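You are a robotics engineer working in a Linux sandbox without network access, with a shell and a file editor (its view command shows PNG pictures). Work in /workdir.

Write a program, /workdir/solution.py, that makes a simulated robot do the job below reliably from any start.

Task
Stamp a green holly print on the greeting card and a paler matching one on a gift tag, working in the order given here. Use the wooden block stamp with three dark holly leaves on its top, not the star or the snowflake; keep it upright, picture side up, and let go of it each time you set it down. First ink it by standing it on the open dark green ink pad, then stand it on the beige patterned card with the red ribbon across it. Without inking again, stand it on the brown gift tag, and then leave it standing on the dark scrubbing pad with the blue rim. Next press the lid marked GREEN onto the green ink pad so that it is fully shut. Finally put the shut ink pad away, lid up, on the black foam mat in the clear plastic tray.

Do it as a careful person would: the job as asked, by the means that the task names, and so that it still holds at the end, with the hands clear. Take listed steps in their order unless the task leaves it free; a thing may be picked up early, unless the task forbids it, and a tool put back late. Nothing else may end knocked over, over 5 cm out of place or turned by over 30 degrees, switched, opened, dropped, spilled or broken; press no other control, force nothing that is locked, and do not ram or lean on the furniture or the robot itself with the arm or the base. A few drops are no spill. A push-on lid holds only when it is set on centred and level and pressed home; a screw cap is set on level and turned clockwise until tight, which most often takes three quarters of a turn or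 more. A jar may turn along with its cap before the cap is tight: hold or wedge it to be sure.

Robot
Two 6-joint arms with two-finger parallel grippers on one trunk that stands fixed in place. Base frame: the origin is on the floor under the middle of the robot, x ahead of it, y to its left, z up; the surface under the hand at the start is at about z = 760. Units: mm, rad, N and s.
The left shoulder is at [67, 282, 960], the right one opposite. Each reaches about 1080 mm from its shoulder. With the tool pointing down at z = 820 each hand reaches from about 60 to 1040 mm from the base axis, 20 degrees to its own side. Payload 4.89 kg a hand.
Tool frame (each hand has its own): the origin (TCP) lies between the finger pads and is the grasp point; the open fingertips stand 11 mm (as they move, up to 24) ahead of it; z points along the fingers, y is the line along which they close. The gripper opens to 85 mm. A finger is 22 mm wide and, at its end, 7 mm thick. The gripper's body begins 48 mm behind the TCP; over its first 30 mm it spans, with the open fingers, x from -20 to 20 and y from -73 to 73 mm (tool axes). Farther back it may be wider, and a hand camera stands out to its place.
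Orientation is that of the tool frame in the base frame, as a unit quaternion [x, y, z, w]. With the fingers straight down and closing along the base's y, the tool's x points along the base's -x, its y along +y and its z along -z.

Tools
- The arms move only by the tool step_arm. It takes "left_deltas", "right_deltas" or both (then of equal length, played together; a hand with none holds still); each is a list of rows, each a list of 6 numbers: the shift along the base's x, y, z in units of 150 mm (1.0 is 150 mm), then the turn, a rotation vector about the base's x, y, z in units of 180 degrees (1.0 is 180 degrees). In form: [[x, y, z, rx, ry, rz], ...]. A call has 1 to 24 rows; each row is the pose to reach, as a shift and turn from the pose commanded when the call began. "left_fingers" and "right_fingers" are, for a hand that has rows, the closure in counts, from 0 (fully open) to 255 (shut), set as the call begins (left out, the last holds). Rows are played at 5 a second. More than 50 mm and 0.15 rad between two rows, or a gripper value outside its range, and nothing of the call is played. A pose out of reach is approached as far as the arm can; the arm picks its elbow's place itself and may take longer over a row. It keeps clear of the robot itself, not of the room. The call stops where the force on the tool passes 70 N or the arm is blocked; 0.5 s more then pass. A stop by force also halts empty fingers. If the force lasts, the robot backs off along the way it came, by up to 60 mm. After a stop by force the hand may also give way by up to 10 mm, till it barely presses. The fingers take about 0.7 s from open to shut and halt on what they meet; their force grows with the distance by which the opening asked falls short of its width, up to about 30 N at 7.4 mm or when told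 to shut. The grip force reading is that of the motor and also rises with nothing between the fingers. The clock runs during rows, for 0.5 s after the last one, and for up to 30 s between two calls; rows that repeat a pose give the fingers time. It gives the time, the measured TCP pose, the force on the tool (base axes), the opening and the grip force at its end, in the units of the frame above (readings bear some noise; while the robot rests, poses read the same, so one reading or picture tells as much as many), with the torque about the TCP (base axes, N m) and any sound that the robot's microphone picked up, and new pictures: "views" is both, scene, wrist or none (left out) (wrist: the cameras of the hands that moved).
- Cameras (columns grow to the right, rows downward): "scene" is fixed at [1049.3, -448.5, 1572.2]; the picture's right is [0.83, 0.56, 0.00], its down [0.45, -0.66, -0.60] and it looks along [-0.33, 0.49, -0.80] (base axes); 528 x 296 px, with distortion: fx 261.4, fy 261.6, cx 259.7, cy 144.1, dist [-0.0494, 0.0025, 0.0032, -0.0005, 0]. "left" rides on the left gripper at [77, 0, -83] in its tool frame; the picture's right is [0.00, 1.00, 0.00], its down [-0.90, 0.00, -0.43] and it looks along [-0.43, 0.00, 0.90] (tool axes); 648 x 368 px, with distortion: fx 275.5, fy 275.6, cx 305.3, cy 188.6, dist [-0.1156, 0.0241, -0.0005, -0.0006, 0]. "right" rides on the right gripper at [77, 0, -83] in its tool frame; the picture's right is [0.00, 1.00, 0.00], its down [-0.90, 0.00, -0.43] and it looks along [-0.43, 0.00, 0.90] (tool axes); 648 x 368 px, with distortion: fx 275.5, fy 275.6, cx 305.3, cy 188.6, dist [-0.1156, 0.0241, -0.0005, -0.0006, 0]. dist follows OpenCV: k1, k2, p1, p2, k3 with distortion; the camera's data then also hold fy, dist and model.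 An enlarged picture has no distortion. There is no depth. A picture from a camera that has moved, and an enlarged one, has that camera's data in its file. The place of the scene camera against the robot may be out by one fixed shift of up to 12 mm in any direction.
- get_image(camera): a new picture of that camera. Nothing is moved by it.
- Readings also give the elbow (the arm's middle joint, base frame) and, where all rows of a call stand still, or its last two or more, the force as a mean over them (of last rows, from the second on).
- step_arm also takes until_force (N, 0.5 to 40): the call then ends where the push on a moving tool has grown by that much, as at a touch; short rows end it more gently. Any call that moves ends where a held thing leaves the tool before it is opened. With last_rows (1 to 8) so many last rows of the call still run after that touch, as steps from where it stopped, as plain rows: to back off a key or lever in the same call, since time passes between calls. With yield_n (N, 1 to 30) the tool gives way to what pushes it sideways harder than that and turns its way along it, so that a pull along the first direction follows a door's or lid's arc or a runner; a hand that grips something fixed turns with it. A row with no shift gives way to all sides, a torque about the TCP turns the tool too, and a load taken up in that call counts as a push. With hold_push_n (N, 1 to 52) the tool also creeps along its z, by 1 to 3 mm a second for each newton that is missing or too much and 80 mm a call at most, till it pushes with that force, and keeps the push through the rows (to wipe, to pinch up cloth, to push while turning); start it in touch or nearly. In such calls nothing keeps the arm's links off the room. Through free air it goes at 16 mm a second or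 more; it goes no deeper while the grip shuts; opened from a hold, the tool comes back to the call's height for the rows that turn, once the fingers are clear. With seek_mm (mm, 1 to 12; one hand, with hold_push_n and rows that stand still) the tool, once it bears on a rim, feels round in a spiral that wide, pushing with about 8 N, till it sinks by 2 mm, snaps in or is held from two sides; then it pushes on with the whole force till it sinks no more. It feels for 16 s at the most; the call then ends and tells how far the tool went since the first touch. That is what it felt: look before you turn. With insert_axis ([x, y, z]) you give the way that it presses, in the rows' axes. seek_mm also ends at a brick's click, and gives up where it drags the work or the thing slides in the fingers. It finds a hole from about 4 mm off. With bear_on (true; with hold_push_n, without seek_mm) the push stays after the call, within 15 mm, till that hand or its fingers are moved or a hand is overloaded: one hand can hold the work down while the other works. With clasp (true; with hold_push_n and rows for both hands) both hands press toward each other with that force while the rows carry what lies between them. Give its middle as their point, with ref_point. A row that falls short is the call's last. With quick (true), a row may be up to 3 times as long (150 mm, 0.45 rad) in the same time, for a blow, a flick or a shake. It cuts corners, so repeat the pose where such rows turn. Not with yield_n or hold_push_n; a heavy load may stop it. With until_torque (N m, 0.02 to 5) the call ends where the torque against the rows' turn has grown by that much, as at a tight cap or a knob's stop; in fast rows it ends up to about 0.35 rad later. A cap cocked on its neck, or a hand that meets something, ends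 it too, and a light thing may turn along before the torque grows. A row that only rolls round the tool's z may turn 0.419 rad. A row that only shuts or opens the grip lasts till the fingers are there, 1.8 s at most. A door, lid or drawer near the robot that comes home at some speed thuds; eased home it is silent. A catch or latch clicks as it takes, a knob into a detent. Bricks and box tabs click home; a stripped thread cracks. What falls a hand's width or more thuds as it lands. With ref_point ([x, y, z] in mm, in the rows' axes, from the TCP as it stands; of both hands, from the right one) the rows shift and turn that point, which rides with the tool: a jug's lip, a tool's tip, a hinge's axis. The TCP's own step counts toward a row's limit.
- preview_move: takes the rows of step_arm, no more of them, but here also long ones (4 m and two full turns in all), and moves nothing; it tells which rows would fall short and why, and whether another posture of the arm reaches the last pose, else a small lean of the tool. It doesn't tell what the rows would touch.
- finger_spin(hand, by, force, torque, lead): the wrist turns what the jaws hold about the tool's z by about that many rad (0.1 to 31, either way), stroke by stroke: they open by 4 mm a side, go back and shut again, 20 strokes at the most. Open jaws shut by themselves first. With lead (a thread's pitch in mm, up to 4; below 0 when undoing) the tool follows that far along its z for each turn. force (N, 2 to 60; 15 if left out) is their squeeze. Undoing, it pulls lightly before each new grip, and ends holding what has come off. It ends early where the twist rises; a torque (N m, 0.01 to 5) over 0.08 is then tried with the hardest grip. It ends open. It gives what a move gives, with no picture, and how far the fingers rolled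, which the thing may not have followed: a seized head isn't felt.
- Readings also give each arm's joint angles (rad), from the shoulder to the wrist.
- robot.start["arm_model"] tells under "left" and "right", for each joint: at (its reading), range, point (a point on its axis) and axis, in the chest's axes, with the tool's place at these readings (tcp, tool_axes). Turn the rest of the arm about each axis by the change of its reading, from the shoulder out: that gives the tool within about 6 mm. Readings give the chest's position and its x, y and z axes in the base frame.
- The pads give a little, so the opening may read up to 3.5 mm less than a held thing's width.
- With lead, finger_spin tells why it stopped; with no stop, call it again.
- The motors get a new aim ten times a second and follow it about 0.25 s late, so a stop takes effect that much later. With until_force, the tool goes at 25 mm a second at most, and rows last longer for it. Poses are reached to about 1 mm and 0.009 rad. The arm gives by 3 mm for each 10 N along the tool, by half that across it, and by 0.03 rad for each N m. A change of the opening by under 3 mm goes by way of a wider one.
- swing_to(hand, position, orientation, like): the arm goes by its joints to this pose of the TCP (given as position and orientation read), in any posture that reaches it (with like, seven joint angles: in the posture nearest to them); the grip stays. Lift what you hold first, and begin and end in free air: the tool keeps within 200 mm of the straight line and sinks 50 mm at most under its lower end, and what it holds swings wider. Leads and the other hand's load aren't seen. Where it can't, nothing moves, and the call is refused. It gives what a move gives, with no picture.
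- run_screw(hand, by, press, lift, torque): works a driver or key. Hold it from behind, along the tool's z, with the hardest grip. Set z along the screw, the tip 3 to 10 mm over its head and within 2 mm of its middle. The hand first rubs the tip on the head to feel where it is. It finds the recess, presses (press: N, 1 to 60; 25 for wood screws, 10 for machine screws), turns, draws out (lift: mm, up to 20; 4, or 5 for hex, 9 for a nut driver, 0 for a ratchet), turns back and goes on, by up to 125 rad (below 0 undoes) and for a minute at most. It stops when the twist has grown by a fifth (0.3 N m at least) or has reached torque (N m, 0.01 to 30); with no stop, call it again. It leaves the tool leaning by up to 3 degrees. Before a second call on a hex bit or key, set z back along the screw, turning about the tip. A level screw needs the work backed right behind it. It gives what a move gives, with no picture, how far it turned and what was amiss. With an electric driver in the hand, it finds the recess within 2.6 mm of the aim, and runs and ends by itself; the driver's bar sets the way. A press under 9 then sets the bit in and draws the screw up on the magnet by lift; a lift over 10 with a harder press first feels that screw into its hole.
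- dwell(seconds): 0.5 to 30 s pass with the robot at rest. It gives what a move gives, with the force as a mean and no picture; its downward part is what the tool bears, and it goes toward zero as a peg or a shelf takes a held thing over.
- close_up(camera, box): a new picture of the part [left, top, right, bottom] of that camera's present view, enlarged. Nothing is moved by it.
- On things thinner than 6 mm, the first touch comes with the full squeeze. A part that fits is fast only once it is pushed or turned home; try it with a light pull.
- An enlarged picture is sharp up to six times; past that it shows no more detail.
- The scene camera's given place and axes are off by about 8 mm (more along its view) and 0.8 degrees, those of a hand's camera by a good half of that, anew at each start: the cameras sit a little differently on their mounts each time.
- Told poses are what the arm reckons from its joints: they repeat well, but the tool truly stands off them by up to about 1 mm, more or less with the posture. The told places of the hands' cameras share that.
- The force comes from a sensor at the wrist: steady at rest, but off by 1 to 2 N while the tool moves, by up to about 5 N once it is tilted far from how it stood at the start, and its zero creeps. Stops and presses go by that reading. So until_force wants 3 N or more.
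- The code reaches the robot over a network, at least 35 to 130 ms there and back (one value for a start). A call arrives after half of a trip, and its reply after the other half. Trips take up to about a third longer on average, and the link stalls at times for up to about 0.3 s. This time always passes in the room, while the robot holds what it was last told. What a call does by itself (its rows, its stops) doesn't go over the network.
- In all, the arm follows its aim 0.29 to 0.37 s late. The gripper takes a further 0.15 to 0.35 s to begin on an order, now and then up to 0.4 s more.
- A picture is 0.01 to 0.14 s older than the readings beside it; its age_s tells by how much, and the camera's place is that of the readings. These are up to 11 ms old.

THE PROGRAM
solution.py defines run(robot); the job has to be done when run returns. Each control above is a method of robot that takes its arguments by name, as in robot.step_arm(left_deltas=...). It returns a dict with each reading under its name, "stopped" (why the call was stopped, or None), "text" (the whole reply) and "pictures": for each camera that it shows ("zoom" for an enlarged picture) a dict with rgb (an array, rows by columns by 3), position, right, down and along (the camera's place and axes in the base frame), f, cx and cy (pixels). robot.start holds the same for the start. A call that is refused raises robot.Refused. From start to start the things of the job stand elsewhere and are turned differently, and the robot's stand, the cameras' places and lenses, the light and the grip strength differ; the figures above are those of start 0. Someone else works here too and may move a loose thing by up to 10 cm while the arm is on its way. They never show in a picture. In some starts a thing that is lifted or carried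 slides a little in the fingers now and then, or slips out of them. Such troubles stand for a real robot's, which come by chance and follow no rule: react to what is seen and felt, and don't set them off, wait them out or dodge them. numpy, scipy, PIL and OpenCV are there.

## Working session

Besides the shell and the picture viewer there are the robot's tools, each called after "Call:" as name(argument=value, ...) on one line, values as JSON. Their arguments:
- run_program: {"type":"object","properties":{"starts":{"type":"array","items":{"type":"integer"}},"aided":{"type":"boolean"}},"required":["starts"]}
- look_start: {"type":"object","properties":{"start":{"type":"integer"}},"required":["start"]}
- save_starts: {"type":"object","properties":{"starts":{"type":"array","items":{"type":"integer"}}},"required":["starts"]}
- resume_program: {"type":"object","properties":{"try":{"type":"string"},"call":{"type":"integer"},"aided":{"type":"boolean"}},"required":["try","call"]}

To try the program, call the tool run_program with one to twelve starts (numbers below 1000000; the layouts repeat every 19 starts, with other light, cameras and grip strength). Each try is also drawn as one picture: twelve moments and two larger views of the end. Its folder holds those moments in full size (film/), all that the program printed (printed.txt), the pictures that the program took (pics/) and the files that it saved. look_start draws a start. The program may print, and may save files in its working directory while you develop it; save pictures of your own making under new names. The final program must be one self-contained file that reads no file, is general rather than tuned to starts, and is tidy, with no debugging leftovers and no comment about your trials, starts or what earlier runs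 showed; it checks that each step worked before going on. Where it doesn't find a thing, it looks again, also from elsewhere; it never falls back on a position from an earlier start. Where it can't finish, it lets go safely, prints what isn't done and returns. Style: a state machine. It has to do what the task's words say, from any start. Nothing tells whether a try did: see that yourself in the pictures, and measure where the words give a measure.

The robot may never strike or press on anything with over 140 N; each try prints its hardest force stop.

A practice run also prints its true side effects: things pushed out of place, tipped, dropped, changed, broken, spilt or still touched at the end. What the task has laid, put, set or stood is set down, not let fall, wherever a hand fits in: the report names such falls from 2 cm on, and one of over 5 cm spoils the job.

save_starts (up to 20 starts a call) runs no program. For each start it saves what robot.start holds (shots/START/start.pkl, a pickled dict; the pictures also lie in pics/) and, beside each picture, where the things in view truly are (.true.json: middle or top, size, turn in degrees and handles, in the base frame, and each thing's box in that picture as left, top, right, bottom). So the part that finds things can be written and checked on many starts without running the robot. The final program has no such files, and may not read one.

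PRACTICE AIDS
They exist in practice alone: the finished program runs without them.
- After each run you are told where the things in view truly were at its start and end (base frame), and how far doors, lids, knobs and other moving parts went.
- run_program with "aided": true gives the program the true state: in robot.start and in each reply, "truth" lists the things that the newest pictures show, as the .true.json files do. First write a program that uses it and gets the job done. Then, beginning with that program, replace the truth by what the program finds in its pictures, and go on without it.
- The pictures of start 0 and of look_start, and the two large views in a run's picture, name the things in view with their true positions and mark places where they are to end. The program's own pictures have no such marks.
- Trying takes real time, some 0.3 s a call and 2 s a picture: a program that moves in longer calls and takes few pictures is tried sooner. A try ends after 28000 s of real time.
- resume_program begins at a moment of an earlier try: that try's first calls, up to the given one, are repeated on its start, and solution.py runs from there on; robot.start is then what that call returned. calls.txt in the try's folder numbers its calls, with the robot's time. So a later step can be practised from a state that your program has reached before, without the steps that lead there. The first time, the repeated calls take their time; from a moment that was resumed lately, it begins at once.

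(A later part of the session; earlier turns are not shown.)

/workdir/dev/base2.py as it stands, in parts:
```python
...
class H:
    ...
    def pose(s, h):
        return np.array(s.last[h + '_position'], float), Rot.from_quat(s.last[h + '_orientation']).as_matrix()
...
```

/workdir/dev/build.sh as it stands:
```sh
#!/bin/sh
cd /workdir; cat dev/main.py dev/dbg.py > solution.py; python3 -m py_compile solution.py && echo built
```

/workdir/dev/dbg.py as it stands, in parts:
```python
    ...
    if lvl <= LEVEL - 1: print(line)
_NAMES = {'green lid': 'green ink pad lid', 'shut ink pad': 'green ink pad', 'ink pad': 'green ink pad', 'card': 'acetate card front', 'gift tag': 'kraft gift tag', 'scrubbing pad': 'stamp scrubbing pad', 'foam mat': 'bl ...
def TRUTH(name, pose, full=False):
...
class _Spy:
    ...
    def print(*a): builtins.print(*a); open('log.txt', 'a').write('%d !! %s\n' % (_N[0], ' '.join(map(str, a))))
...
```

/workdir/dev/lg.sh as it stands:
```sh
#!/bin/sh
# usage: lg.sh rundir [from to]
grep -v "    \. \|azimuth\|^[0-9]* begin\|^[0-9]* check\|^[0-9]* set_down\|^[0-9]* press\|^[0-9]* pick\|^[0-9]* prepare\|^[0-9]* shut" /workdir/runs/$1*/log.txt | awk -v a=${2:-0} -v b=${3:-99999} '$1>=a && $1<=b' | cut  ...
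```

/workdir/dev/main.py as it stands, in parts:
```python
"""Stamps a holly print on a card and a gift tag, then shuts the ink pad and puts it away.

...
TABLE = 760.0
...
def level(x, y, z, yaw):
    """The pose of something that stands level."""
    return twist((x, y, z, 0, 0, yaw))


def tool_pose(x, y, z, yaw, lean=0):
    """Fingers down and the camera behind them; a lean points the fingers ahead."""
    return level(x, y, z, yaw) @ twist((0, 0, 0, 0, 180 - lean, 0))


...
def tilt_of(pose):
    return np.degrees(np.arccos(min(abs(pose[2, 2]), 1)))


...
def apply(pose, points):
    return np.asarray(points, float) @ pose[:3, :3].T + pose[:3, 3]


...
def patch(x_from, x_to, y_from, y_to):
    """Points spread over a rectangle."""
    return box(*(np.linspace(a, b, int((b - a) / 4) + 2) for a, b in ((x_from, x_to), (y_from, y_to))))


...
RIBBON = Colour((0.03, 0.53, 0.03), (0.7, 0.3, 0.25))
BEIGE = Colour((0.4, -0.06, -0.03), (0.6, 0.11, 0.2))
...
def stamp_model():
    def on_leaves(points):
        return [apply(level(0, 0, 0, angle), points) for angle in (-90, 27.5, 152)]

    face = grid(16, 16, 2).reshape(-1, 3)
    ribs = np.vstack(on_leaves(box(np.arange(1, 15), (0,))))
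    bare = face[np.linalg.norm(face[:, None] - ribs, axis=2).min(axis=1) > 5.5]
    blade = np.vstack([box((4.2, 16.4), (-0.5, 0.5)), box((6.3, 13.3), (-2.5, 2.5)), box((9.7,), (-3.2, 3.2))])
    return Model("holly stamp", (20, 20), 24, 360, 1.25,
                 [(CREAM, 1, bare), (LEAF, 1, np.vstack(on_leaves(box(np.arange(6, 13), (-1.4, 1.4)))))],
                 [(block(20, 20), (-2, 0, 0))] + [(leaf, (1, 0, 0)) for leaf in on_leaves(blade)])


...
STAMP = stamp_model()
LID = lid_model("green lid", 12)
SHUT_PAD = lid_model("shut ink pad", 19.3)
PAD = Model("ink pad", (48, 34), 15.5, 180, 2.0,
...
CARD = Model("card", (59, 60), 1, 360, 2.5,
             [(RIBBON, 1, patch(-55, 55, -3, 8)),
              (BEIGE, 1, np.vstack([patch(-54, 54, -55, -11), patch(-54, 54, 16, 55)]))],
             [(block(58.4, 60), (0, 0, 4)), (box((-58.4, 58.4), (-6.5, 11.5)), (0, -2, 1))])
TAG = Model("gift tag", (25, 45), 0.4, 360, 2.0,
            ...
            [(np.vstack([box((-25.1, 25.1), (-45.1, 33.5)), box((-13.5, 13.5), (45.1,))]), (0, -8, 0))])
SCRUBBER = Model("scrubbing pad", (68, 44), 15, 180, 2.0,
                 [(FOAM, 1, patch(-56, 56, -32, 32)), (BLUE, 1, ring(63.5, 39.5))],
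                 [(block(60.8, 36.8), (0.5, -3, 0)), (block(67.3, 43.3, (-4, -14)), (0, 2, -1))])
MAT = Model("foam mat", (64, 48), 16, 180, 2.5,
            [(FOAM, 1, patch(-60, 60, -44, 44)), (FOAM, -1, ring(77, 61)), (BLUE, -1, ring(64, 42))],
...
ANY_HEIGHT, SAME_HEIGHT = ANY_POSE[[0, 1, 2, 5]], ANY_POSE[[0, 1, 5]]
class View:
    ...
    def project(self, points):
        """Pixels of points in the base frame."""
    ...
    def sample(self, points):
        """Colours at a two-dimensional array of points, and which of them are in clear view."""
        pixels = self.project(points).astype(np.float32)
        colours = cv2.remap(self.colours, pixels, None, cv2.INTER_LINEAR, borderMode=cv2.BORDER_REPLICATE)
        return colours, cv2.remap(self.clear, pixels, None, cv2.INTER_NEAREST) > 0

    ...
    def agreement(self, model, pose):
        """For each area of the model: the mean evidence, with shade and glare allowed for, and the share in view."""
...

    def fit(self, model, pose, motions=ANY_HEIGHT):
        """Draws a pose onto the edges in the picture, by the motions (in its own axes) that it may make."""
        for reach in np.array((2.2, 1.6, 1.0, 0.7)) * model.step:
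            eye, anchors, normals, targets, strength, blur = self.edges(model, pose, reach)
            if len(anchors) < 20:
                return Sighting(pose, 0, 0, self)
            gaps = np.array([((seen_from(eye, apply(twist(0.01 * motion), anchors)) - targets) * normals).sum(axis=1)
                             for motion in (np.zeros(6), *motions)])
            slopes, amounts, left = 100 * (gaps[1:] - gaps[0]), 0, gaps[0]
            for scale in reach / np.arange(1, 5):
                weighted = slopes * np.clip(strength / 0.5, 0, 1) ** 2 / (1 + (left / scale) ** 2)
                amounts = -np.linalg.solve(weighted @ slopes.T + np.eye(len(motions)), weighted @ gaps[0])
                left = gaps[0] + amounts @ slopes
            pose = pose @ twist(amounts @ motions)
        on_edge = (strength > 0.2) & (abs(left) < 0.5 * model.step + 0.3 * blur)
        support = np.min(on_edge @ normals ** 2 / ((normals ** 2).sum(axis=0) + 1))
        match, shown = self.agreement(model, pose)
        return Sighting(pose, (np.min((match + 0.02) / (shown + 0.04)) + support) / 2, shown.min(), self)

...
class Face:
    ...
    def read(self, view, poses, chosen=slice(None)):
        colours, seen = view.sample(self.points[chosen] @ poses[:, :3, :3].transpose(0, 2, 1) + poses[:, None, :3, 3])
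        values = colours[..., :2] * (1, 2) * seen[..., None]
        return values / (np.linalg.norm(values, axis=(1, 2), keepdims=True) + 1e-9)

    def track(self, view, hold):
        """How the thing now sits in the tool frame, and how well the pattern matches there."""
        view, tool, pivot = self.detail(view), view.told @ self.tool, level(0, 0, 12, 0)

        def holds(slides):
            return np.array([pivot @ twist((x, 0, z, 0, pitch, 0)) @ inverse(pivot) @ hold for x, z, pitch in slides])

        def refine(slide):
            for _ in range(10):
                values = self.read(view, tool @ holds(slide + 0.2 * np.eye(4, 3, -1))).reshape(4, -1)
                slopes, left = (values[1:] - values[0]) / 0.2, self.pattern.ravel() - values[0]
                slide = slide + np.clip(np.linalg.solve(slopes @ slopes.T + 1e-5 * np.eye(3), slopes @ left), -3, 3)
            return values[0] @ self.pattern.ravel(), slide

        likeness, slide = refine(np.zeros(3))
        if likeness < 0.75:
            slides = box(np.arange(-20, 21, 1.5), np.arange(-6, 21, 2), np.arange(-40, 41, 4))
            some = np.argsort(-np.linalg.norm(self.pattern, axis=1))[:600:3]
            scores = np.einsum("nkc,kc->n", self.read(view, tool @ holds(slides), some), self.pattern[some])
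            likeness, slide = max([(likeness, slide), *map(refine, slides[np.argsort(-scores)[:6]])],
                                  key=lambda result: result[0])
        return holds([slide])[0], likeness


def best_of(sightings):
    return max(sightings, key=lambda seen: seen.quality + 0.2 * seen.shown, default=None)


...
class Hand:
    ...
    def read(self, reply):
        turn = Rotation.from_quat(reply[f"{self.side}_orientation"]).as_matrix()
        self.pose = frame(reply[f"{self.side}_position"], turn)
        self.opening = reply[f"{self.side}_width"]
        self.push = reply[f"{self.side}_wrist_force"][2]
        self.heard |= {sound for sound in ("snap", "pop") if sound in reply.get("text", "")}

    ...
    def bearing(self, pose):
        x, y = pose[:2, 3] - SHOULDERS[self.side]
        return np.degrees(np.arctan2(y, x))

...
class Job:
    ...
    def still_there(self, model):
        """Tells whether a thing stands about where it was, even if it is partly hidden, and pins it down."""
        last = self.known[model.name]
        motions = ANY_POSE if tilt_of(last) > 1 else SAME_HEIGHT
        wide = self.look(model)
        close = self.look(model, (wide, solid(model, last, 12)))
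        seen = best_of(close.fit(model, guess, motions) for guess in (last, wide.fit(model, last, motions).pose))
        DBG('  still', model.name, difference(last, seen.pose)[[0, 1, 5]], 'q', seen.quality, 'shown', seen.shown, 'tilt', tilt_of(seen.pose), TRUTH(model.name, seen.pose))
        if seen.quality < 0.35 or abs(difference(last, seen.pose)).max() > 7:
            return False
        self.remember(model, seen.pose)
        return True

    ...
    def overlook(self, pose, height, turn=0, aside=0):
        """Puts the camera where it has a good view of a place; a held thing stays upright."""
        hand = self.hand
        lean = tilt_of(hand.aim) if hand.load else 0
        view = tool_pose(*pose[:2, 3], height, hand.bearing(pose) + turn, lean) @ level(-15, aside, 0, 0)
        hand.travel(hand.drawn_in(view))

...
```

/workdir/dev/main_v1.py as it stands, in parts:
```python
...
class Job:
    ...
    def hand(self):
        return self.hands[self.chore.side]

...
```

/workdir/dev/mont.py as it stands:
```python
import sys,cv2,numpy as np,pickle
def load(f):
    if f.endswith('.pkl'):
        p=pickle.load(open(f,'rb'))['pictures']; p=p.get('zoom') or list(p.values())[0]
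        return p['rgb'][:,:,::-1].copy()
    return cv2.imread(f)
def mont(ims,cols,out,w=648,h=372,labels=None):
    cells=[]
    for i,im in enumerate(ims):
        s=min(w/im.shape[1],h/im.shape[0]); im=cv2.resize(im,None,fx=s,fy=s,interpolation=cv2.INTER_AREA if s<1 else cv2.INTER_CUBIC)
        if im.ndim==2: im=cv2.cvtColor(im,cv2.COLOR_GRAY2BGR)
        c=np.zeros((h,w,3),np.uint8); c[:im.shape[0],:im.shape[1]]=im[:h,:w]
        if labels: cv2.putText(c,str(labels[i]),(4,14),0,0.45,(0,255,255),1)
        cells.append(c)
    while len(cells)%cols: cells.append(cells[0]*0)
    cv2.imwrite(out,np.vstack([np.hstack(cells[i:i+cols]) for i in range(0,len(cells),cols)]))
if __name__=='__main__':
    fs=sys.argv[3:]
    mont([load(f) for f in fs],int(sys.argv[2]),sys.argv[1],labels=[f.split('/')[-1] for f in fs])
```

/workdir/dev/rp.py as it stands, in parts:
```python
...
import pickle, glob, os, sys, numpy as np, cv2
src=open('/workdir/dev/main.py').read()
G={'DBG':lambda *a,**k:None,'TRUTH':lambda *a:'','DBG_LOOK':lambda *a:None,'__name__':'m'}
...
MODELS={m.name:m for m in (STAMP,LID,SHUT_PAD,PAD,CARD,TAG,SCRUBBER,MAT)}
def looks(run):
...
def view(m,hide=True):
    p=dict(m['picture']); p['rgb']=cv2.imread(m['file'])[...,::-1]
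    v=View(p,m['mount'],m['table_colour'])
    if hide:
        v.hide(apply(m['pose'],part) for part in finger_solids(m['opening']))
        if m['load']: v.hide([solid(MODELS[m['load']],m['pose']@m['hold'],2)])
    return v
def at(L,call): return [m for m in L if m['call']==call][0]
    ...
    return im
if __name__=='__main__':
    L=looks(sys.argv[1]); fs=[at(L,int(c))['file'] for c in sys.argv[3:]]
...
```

View /workdir/view/a.png

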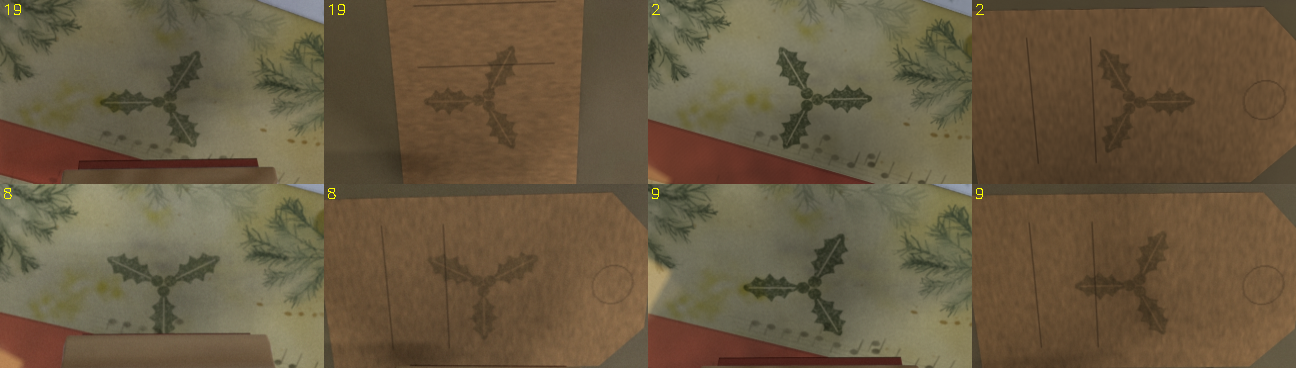

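```bash
cd /workdir; cat > dev/diag.py <<'E'
import sys; sys.path.insert(0,'/workdir/dev')
from rp import *
TN={'green lid':'green ink pad lid','shut ink pad':'green ink pad lid','holly stamp':'holly stamp','ink pad':'green ink pad','card':'acetate card front','gift tag':'kraft gift tag','scrubbing pad':'stamp scrubbing pad','foam mat':'black foam stamping mat'}
def true_fit(v,model,m):
    t=m['truth'][TN[model.name]]; c=t['centre']; h={'shut ink pad':12,'foam mat':12}.get(model.name,model.height)
    z=c[2]+h/2 if model.name not in('card','gift tag') else TABLE+model.height
    ss=[v.fit(model,level(c[0],c[1],z,t['yaw']+k),SAME_HEIGHT) for k in (0,90,180,270)]
    return max(ss,key=lambda s:s.quality)
def parts(v,model,pose):
    match,shown=v.agreement(model,pose)
    cols=[]
    for c,sg,pts in model.areas:
        col,seen=v.sample(apply(pose,pts)[None])
        cols.append(np.round(np.median(col[seen],axis=0),2).tolist() if seen.any() else None)
    return np.round((match+.02)/(shown+.04),2),np.round(shown,2),cols
if __name__=='__main__':
    ims=[]
    for a in sys.argv[1:]:
        run,call,name=a.split(':'); model=[m for n,m in MODELS.items() if n.startswith(name)][0]
        m=at(looks(run),int(call)); v=view(m); s=true_fit(v,model,m); p=parts(v,model,s.pose)
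        print(a,'q %.2f'%s.quality,'supp %.2f'%(2*s.quality-p[0].min()),p[0],p[1],str(p[2]).replace('000000','')[:0],[[round(x,2) for x in c] if c else None for c in p[2]])
        im=cv2.imread(m['file']); im[v.clear==0]//=2
        for corners,_ in model.edges: cv2.polylines(im,[cv2.convexHull(v.project(apply(s.pose,corners)).astype(np.int32))],True,(255,255,0),1)
        im=cv2.resize(im,(432,245),interpolation=cv2.INTER_AREA); cv2.putText(im,a,(2,14),0,.5,(0,255,255)); ims.append(im)
    while len(ims)%3: ims.append(ims[0]*0)
    cv2.imwrite('/workdir/view/a.png',np.vstack([np.hstack(ims[i:i+3]) for i in range(0,len(ims),3)]))
E
python3 dev/diag.py 025_start2:104:card 025_start2:246:shut 025_start2:301:shut 025_start8:103:card 025_start8:108:card 025_start8:121:card 025_start8:326:shut 025_start9:37:holly 025_start9:77:gift 025_start19:293:foam 025_start19:336:shut 025_start8:222:ink
```

```text
025_start2:104:card q 0.39 supp 0.97 [ 0.4  -0.19] [0.13 0.37]  [[0.32, 0.23, -0.17], [0.14, -0.08, -0.01]]
025_start2:246:shut q 0.47 supp 0.81 [0.89 0.13 0.85] [1. 1. 1.]  [[0.38, -0.08, 0.24], [-0.71, -0.37, -0.1], [-0.95, -0.11, 0.26]]
025_start2:301:shut q 0.41 supp 0.45 [0.88 0.38 0.85] [1. 1. 1.]  [[0.38, -0.02, 0.12], [-0.76, -0.22, -0.25], [-0.99, -0.01, 0.14]]
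025_start8:103:card q 0.33 supp 0.97 [ 0.36 -0.3 ] [0.05 0.35]  [[0.23, 0.21, -0.18], [-0.02, -0.08, -0.03]]
025_start8:108:card q 0.88 supp 0.97 [0.89 0.79] [0.31 0.55]  [[0.09, 0.5, 0.0], [0.45, -0.07, -0.01]]
025_start8:121:card q 0.88 supp 0.97 [0.88 0.78] [0.3  0.55]  [[-0.03, 0.5, -0.0], [0.34, -0.07, -0.01]]
025_start8:326:shut q 0.48 supp 0.43 [0.92 0.54 0.74] [1. 1. 1.]  [[0.67, -0.02, 0.13], [-0.57, -0.27, -0.16], [-0.54, -0.03, 0.15]]
025_start9:37:holly q 0.43 supp 0.75 [0.9  0.11] [1. 1.]  [[-0.03, -0.0, 0.05], [-0.67, -0.13, 0.3]]
025_start9:77:gift q 0.84 supp 0.97 [0.98 0.7 ] [1. 1.]  [[0.07, 0.15, -0.11], [-0.06, 0.03, -0.05]]
025_start19:293:foam q 0.66 supp 0.92 [0.89 0.4  0.66] [0.29 0.43 0.41]  [[-0.6, -0.04, 0.2], [-0.13, 0.06, -0.07], [-0.63, -0.04, 0.2]]
025_start19:336:shut q 0.17 supp 0.54 [ 0.93 -0.19  0.51] [1. 1. 1.]  [[0.69, -0.01, 0.12], [0.03, -0.01, -0.2], [-0.39, 0.06, -0.02]]
025_start8:222:ink q 0.00 supp -0.50 [0.5 0.5] [0. 0.]  [None, None]
```

View /workdir/view/a.png

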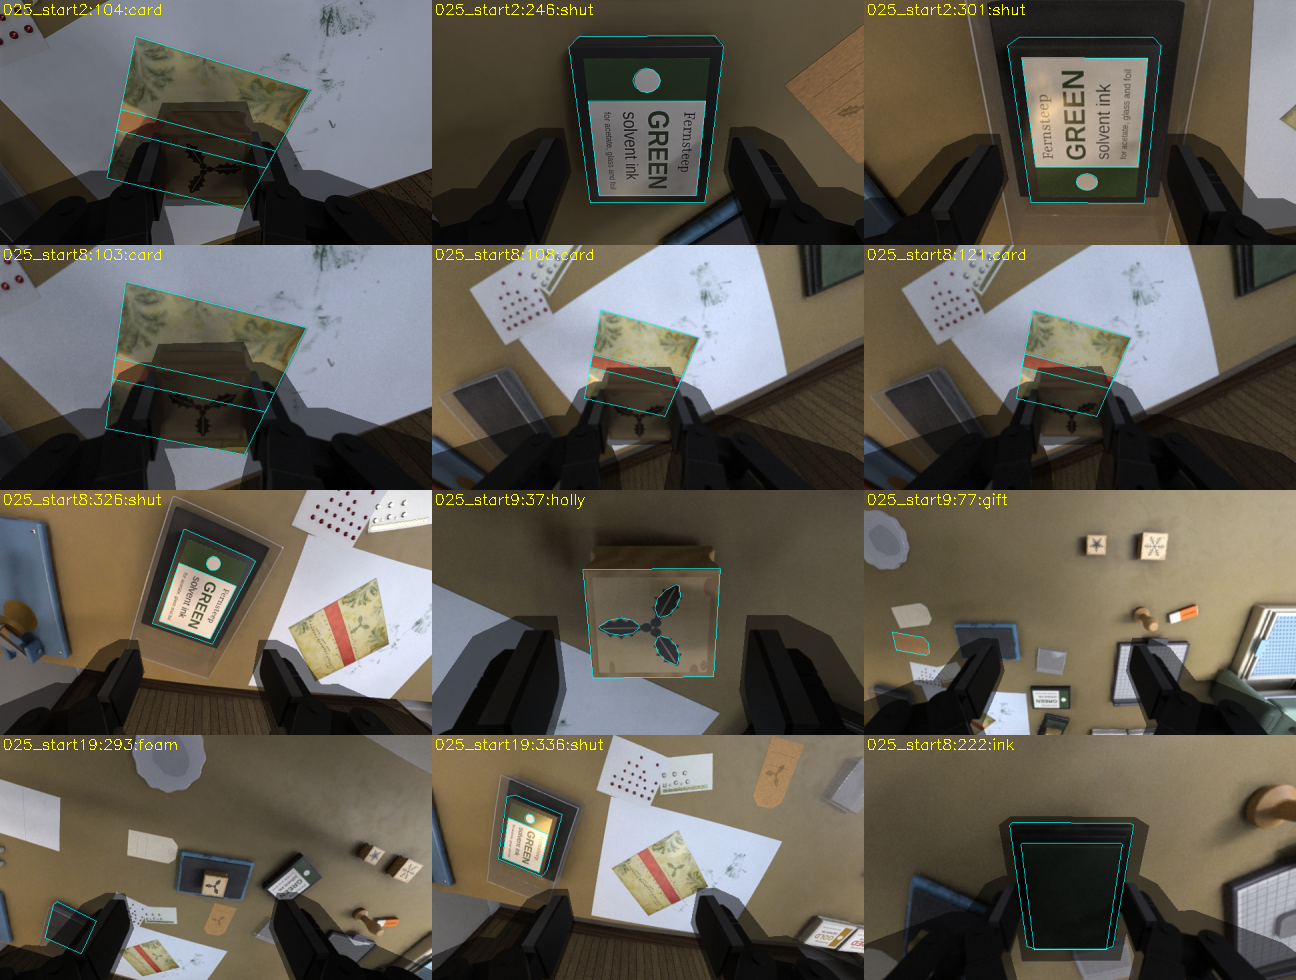

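```bash
cd /workdir; W=140 dev/lg.sh 025_start2 178 212; grep -h mount runs/025*/log.txt | sed 's/err//g; s/[\x27]//g' | cut -c1-260; python3 dev/diag.py 025_start2:193:ink 025_start2:187:ink 025_start8:333:shut
```

```text
183   free [444.0 99.0 760.0] 81.00
187   spot ink pad [895.7 199.9 775.5] 88.92 q 0.90 shown 1.00 dz 0.19 tilt 0.00 err [-0.33 -0.12] -0.1
189 bring the ink pad within reach of both hands lean 0 yaws -91.08 -38.60
193   still ink pad [0.26 -3.69 0.00] q 0.55 shown 1.00 tilt 0.00 err [-0.07 -3.81] -0.1
197   hold ink pad q 0.57 vs centred [3.47 -0.25 -0.13] err [0.03 -0.34] -0.0
197 carry bring the ink pad within reach of both hands t=192.4
199   slide [0.35 -0.02 0.40] like 0.89 err [-0.31 -0.33 -0.16] tilt 0.2 true 0
202   slide [0.26 0.03 0.36] like 0.59 err [-0.49 -0.69 0.03] tilt 0.5 true 0
205   slide [0.33 0.05 0.70] like 0.57 err [-0.17 -0.02 0.61] tilt 0.8 true 0
206   pressed bring the ink pad within reach of both hands early 0.11 tilt 0.24 t=204.5
210   still ink pad [-0.33 0.56 -0.00] q 0.87 shown 1.00 tilt 0.00 err [-0.08 0.34] 0.3
23 mount [-2.93 -2.27 -10.46 0.03 0.14 0.57] [(green, 8, 0.9,  [0.24 0.03] 0.0), (scrub, 3, 0.88,  [0.05 0.66] 0.2), (ink p, 2, 0.87,  [-0.53 -0.14] 0.4), (card, 1, 0.88,  [-0.93 0.71] 0.1), (holly, 1, 0.82,  [0.01 0.74] -0.7), (gift , 5, 0.88,  [0.01 -0.13] 0
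291 mount [1.35 -0.97 16.63 0.42 -0.01 0.21] [(shut , 2, 0.82,  [-0.46 0.69] 0.1), (card, 1, 0.81,  [0.84 0.61] 0.1), (gift , 2, 0.89,  [0.77 0.52] 0.2)]
23 mount [1.00 -2.48 -5.29 -0.08 -0.38 0.30] [(green, 8, 0.86,  [-0.13 -0.44] -0.1), (scrub, 3, 0.92,  [-0.30 -0.30] -0.2), (ink p, 4, 0.85,  [-0.28 -0.63] -0.2), (card, 3, 0.92,  [-0.43 -0.20] 0.1), (holly, 4, 0.94,  [-0.27 -0.11] 0.8), (gift , 2, 0.89,  [-0.
268 mount [5.98 -0.88 5.62 0.50 -0.33 0.05] [(shut , 4, 0.87,  [-0.07 -0.18] -0.4), (foam , 3, 0.83,  [0.80 -0.26] -0.3), (card, 3, 0.85,  [0.15 0.01] 0.0), (gift , 1, 0.92,  [0.89 0.63] 0.1)]
23 mount [-2.18 3.58 2.02 0.13 -0.07 0.05] [(green, 8, 0.96,  [0.59 -0.31] -0.0), (scrub, 2, 0.94,  [0.73 0.21] 0.4), (ink p, 4, 0.82,  [0.18 -0.24] 0.7), (card, 3, 0.9,  [0.09 0.71] 0.2), (holly, 3, 0.77,  [0.48 -0.38] 0.6), (gift , 3, 0.86,  [0.68 -0.29] -0.
290 mount [2.63 -1.80 9.81 -0.50 -0.18 -0.10] [(shut , 2, 0.77,  [-0.63 1.60] 0.2), (foam , 4, 0.86,  [0.01 1.99] -0.2), (card, 3, 0.86,  [-0.57 1.50] 0.3), (gift , 2, 0.9,  [0.17 1.45] -0.5)]
23 mount [2.23 0.83 3.48 -0.53 -0.16 0.16] [(green, 7, 0.86,  [0.53 -0.15] -0.0), (scrub, 1, 0.86,  [0.02 0.16] 0.2), (ink p, 3, 0.86,  [-0.25 0.04] -0.0), (card, 2, 0.88,  [0.28 -0.56] 0.1), (holly, 3, 0.91,  [0.47 -0.15] 0.8)]
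286 mount [4.46 2.41 4.17 0.33 -0.24 0.28] [(shut , 2, 0.77,  [0.54 -0.02] -0.1), (foam , 2, 0.83,  [0.26 -0.63] -0.3), (card, 2, 0.89,  [0.38 -1.22] -0.2), (gift , 4, 0.9,  [0.44 -0.89] 0.5)]
025_start2:193:ink q 0.55 supp 0.51 [0.58 0.64] [1. 1.]  [[-0.51, -0.15, 0.03], [-0.47, -0.05, 0.12]]
025_start2:187:ink q 0.90 supp 0.99 [0.97 0.82] [1. 1.]  [[-0.74, -0.26, 0.06], [-0.75, -0.03, 0.06]]
025_start8:333:shut q 0.70 supp 0.52 [0.91 0.97 0.88] [1. 1. 1.]  [[0.53, -0.03, 0.16], [-0.4, -0.21, 0.04], [-0.52, -0.11, 0.25]]
```

View /workdir/view/a.png

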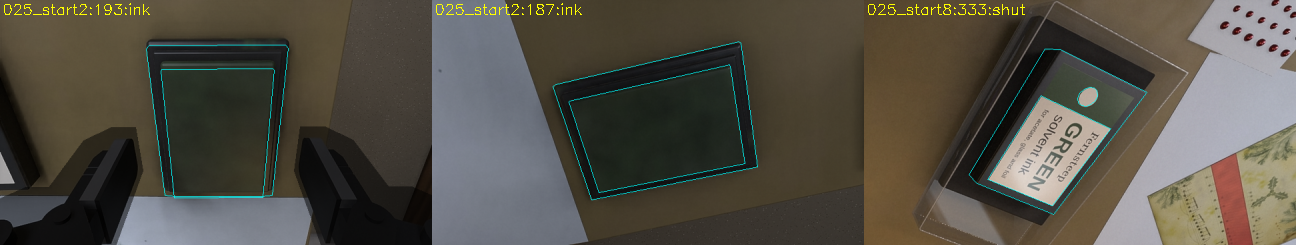

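```bash
cd /workdir; python3 - <<'E'
s=open('dev/main.py').read()
def rep(a,b,n=1):
    global s
    assert s.count(a)==n,(a,s.count(a))
    s=s.replace(a,b)
rep('''             [(RIBBON, 1, patch(-55, 55, -3, 8)),
              (BEIGE, 1, np.vstack([patch(-54, 54, -55, -11), patch(-54, 54, 16, 55)]))],
''','''             [(BEIGE, 1, np.vstack([patch(-54, 54, -55, -11), patch(-54, 54, 16, 55)])),
              (RIBBON, 1, patch(-55, 55, -3, 8))],
''')
rep('''    def fit(self, model, pose, motions=ANY_HEIGHT):
''','''    def fit(self, model, pose, motions=ANY_HEIGHT, reaches=(2.2, 1.6, 1.0, 0.7)):
''')
rep("for reach in np.array((2.2, 1.6, 1.0, 0.7)) * model.step:","for reach in np.multiply(reaches, model.step):")
rep('''        seen = best_of(close.fit(model, guess, motions) for guess in (last, wide.fit(model, last, motions).pose))
''','''        seen = best_of([close.fit(model, last, motions, reaches=(0.7, 0.7)), close.fit(model, last, motions),
                        close.fit(model, wide.fit(model, last, motions).pose, motions)])
''')
rep('''        lean = tilt_of(hand.aim) if hand.load else 0
        view = tool_pose(*pose[:2, 3], height, hand.bearing(pose) + turn, lean) @ level(-15, aside, 0, 0)
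''','''        lean, beyond = (tilt_of(hand.aim), 70) if hand.load else (0, 15)
        view = tool_pose(*pose[:2, 3], height, hand.bearing(pose) + turn, lean) @ level(-beyond, aside, 0, 0)
''')
rep('''            likeness, slide = max([(likeness, slide), *map(refine, slides[np.argsort(-scores)[:6]])],
                                  key=lambda result: result[0])
''','''            far = max(map(refine, slides[np.argsort(-scores)[:6]]), key=lambda result: result[0])
            likeness, slide = far if far[0] > likeness + 0.12 else (likeness, slide)
''')
open('dev/main.py','w').write(s)
E
dev/build.sh
```

```text
built
```

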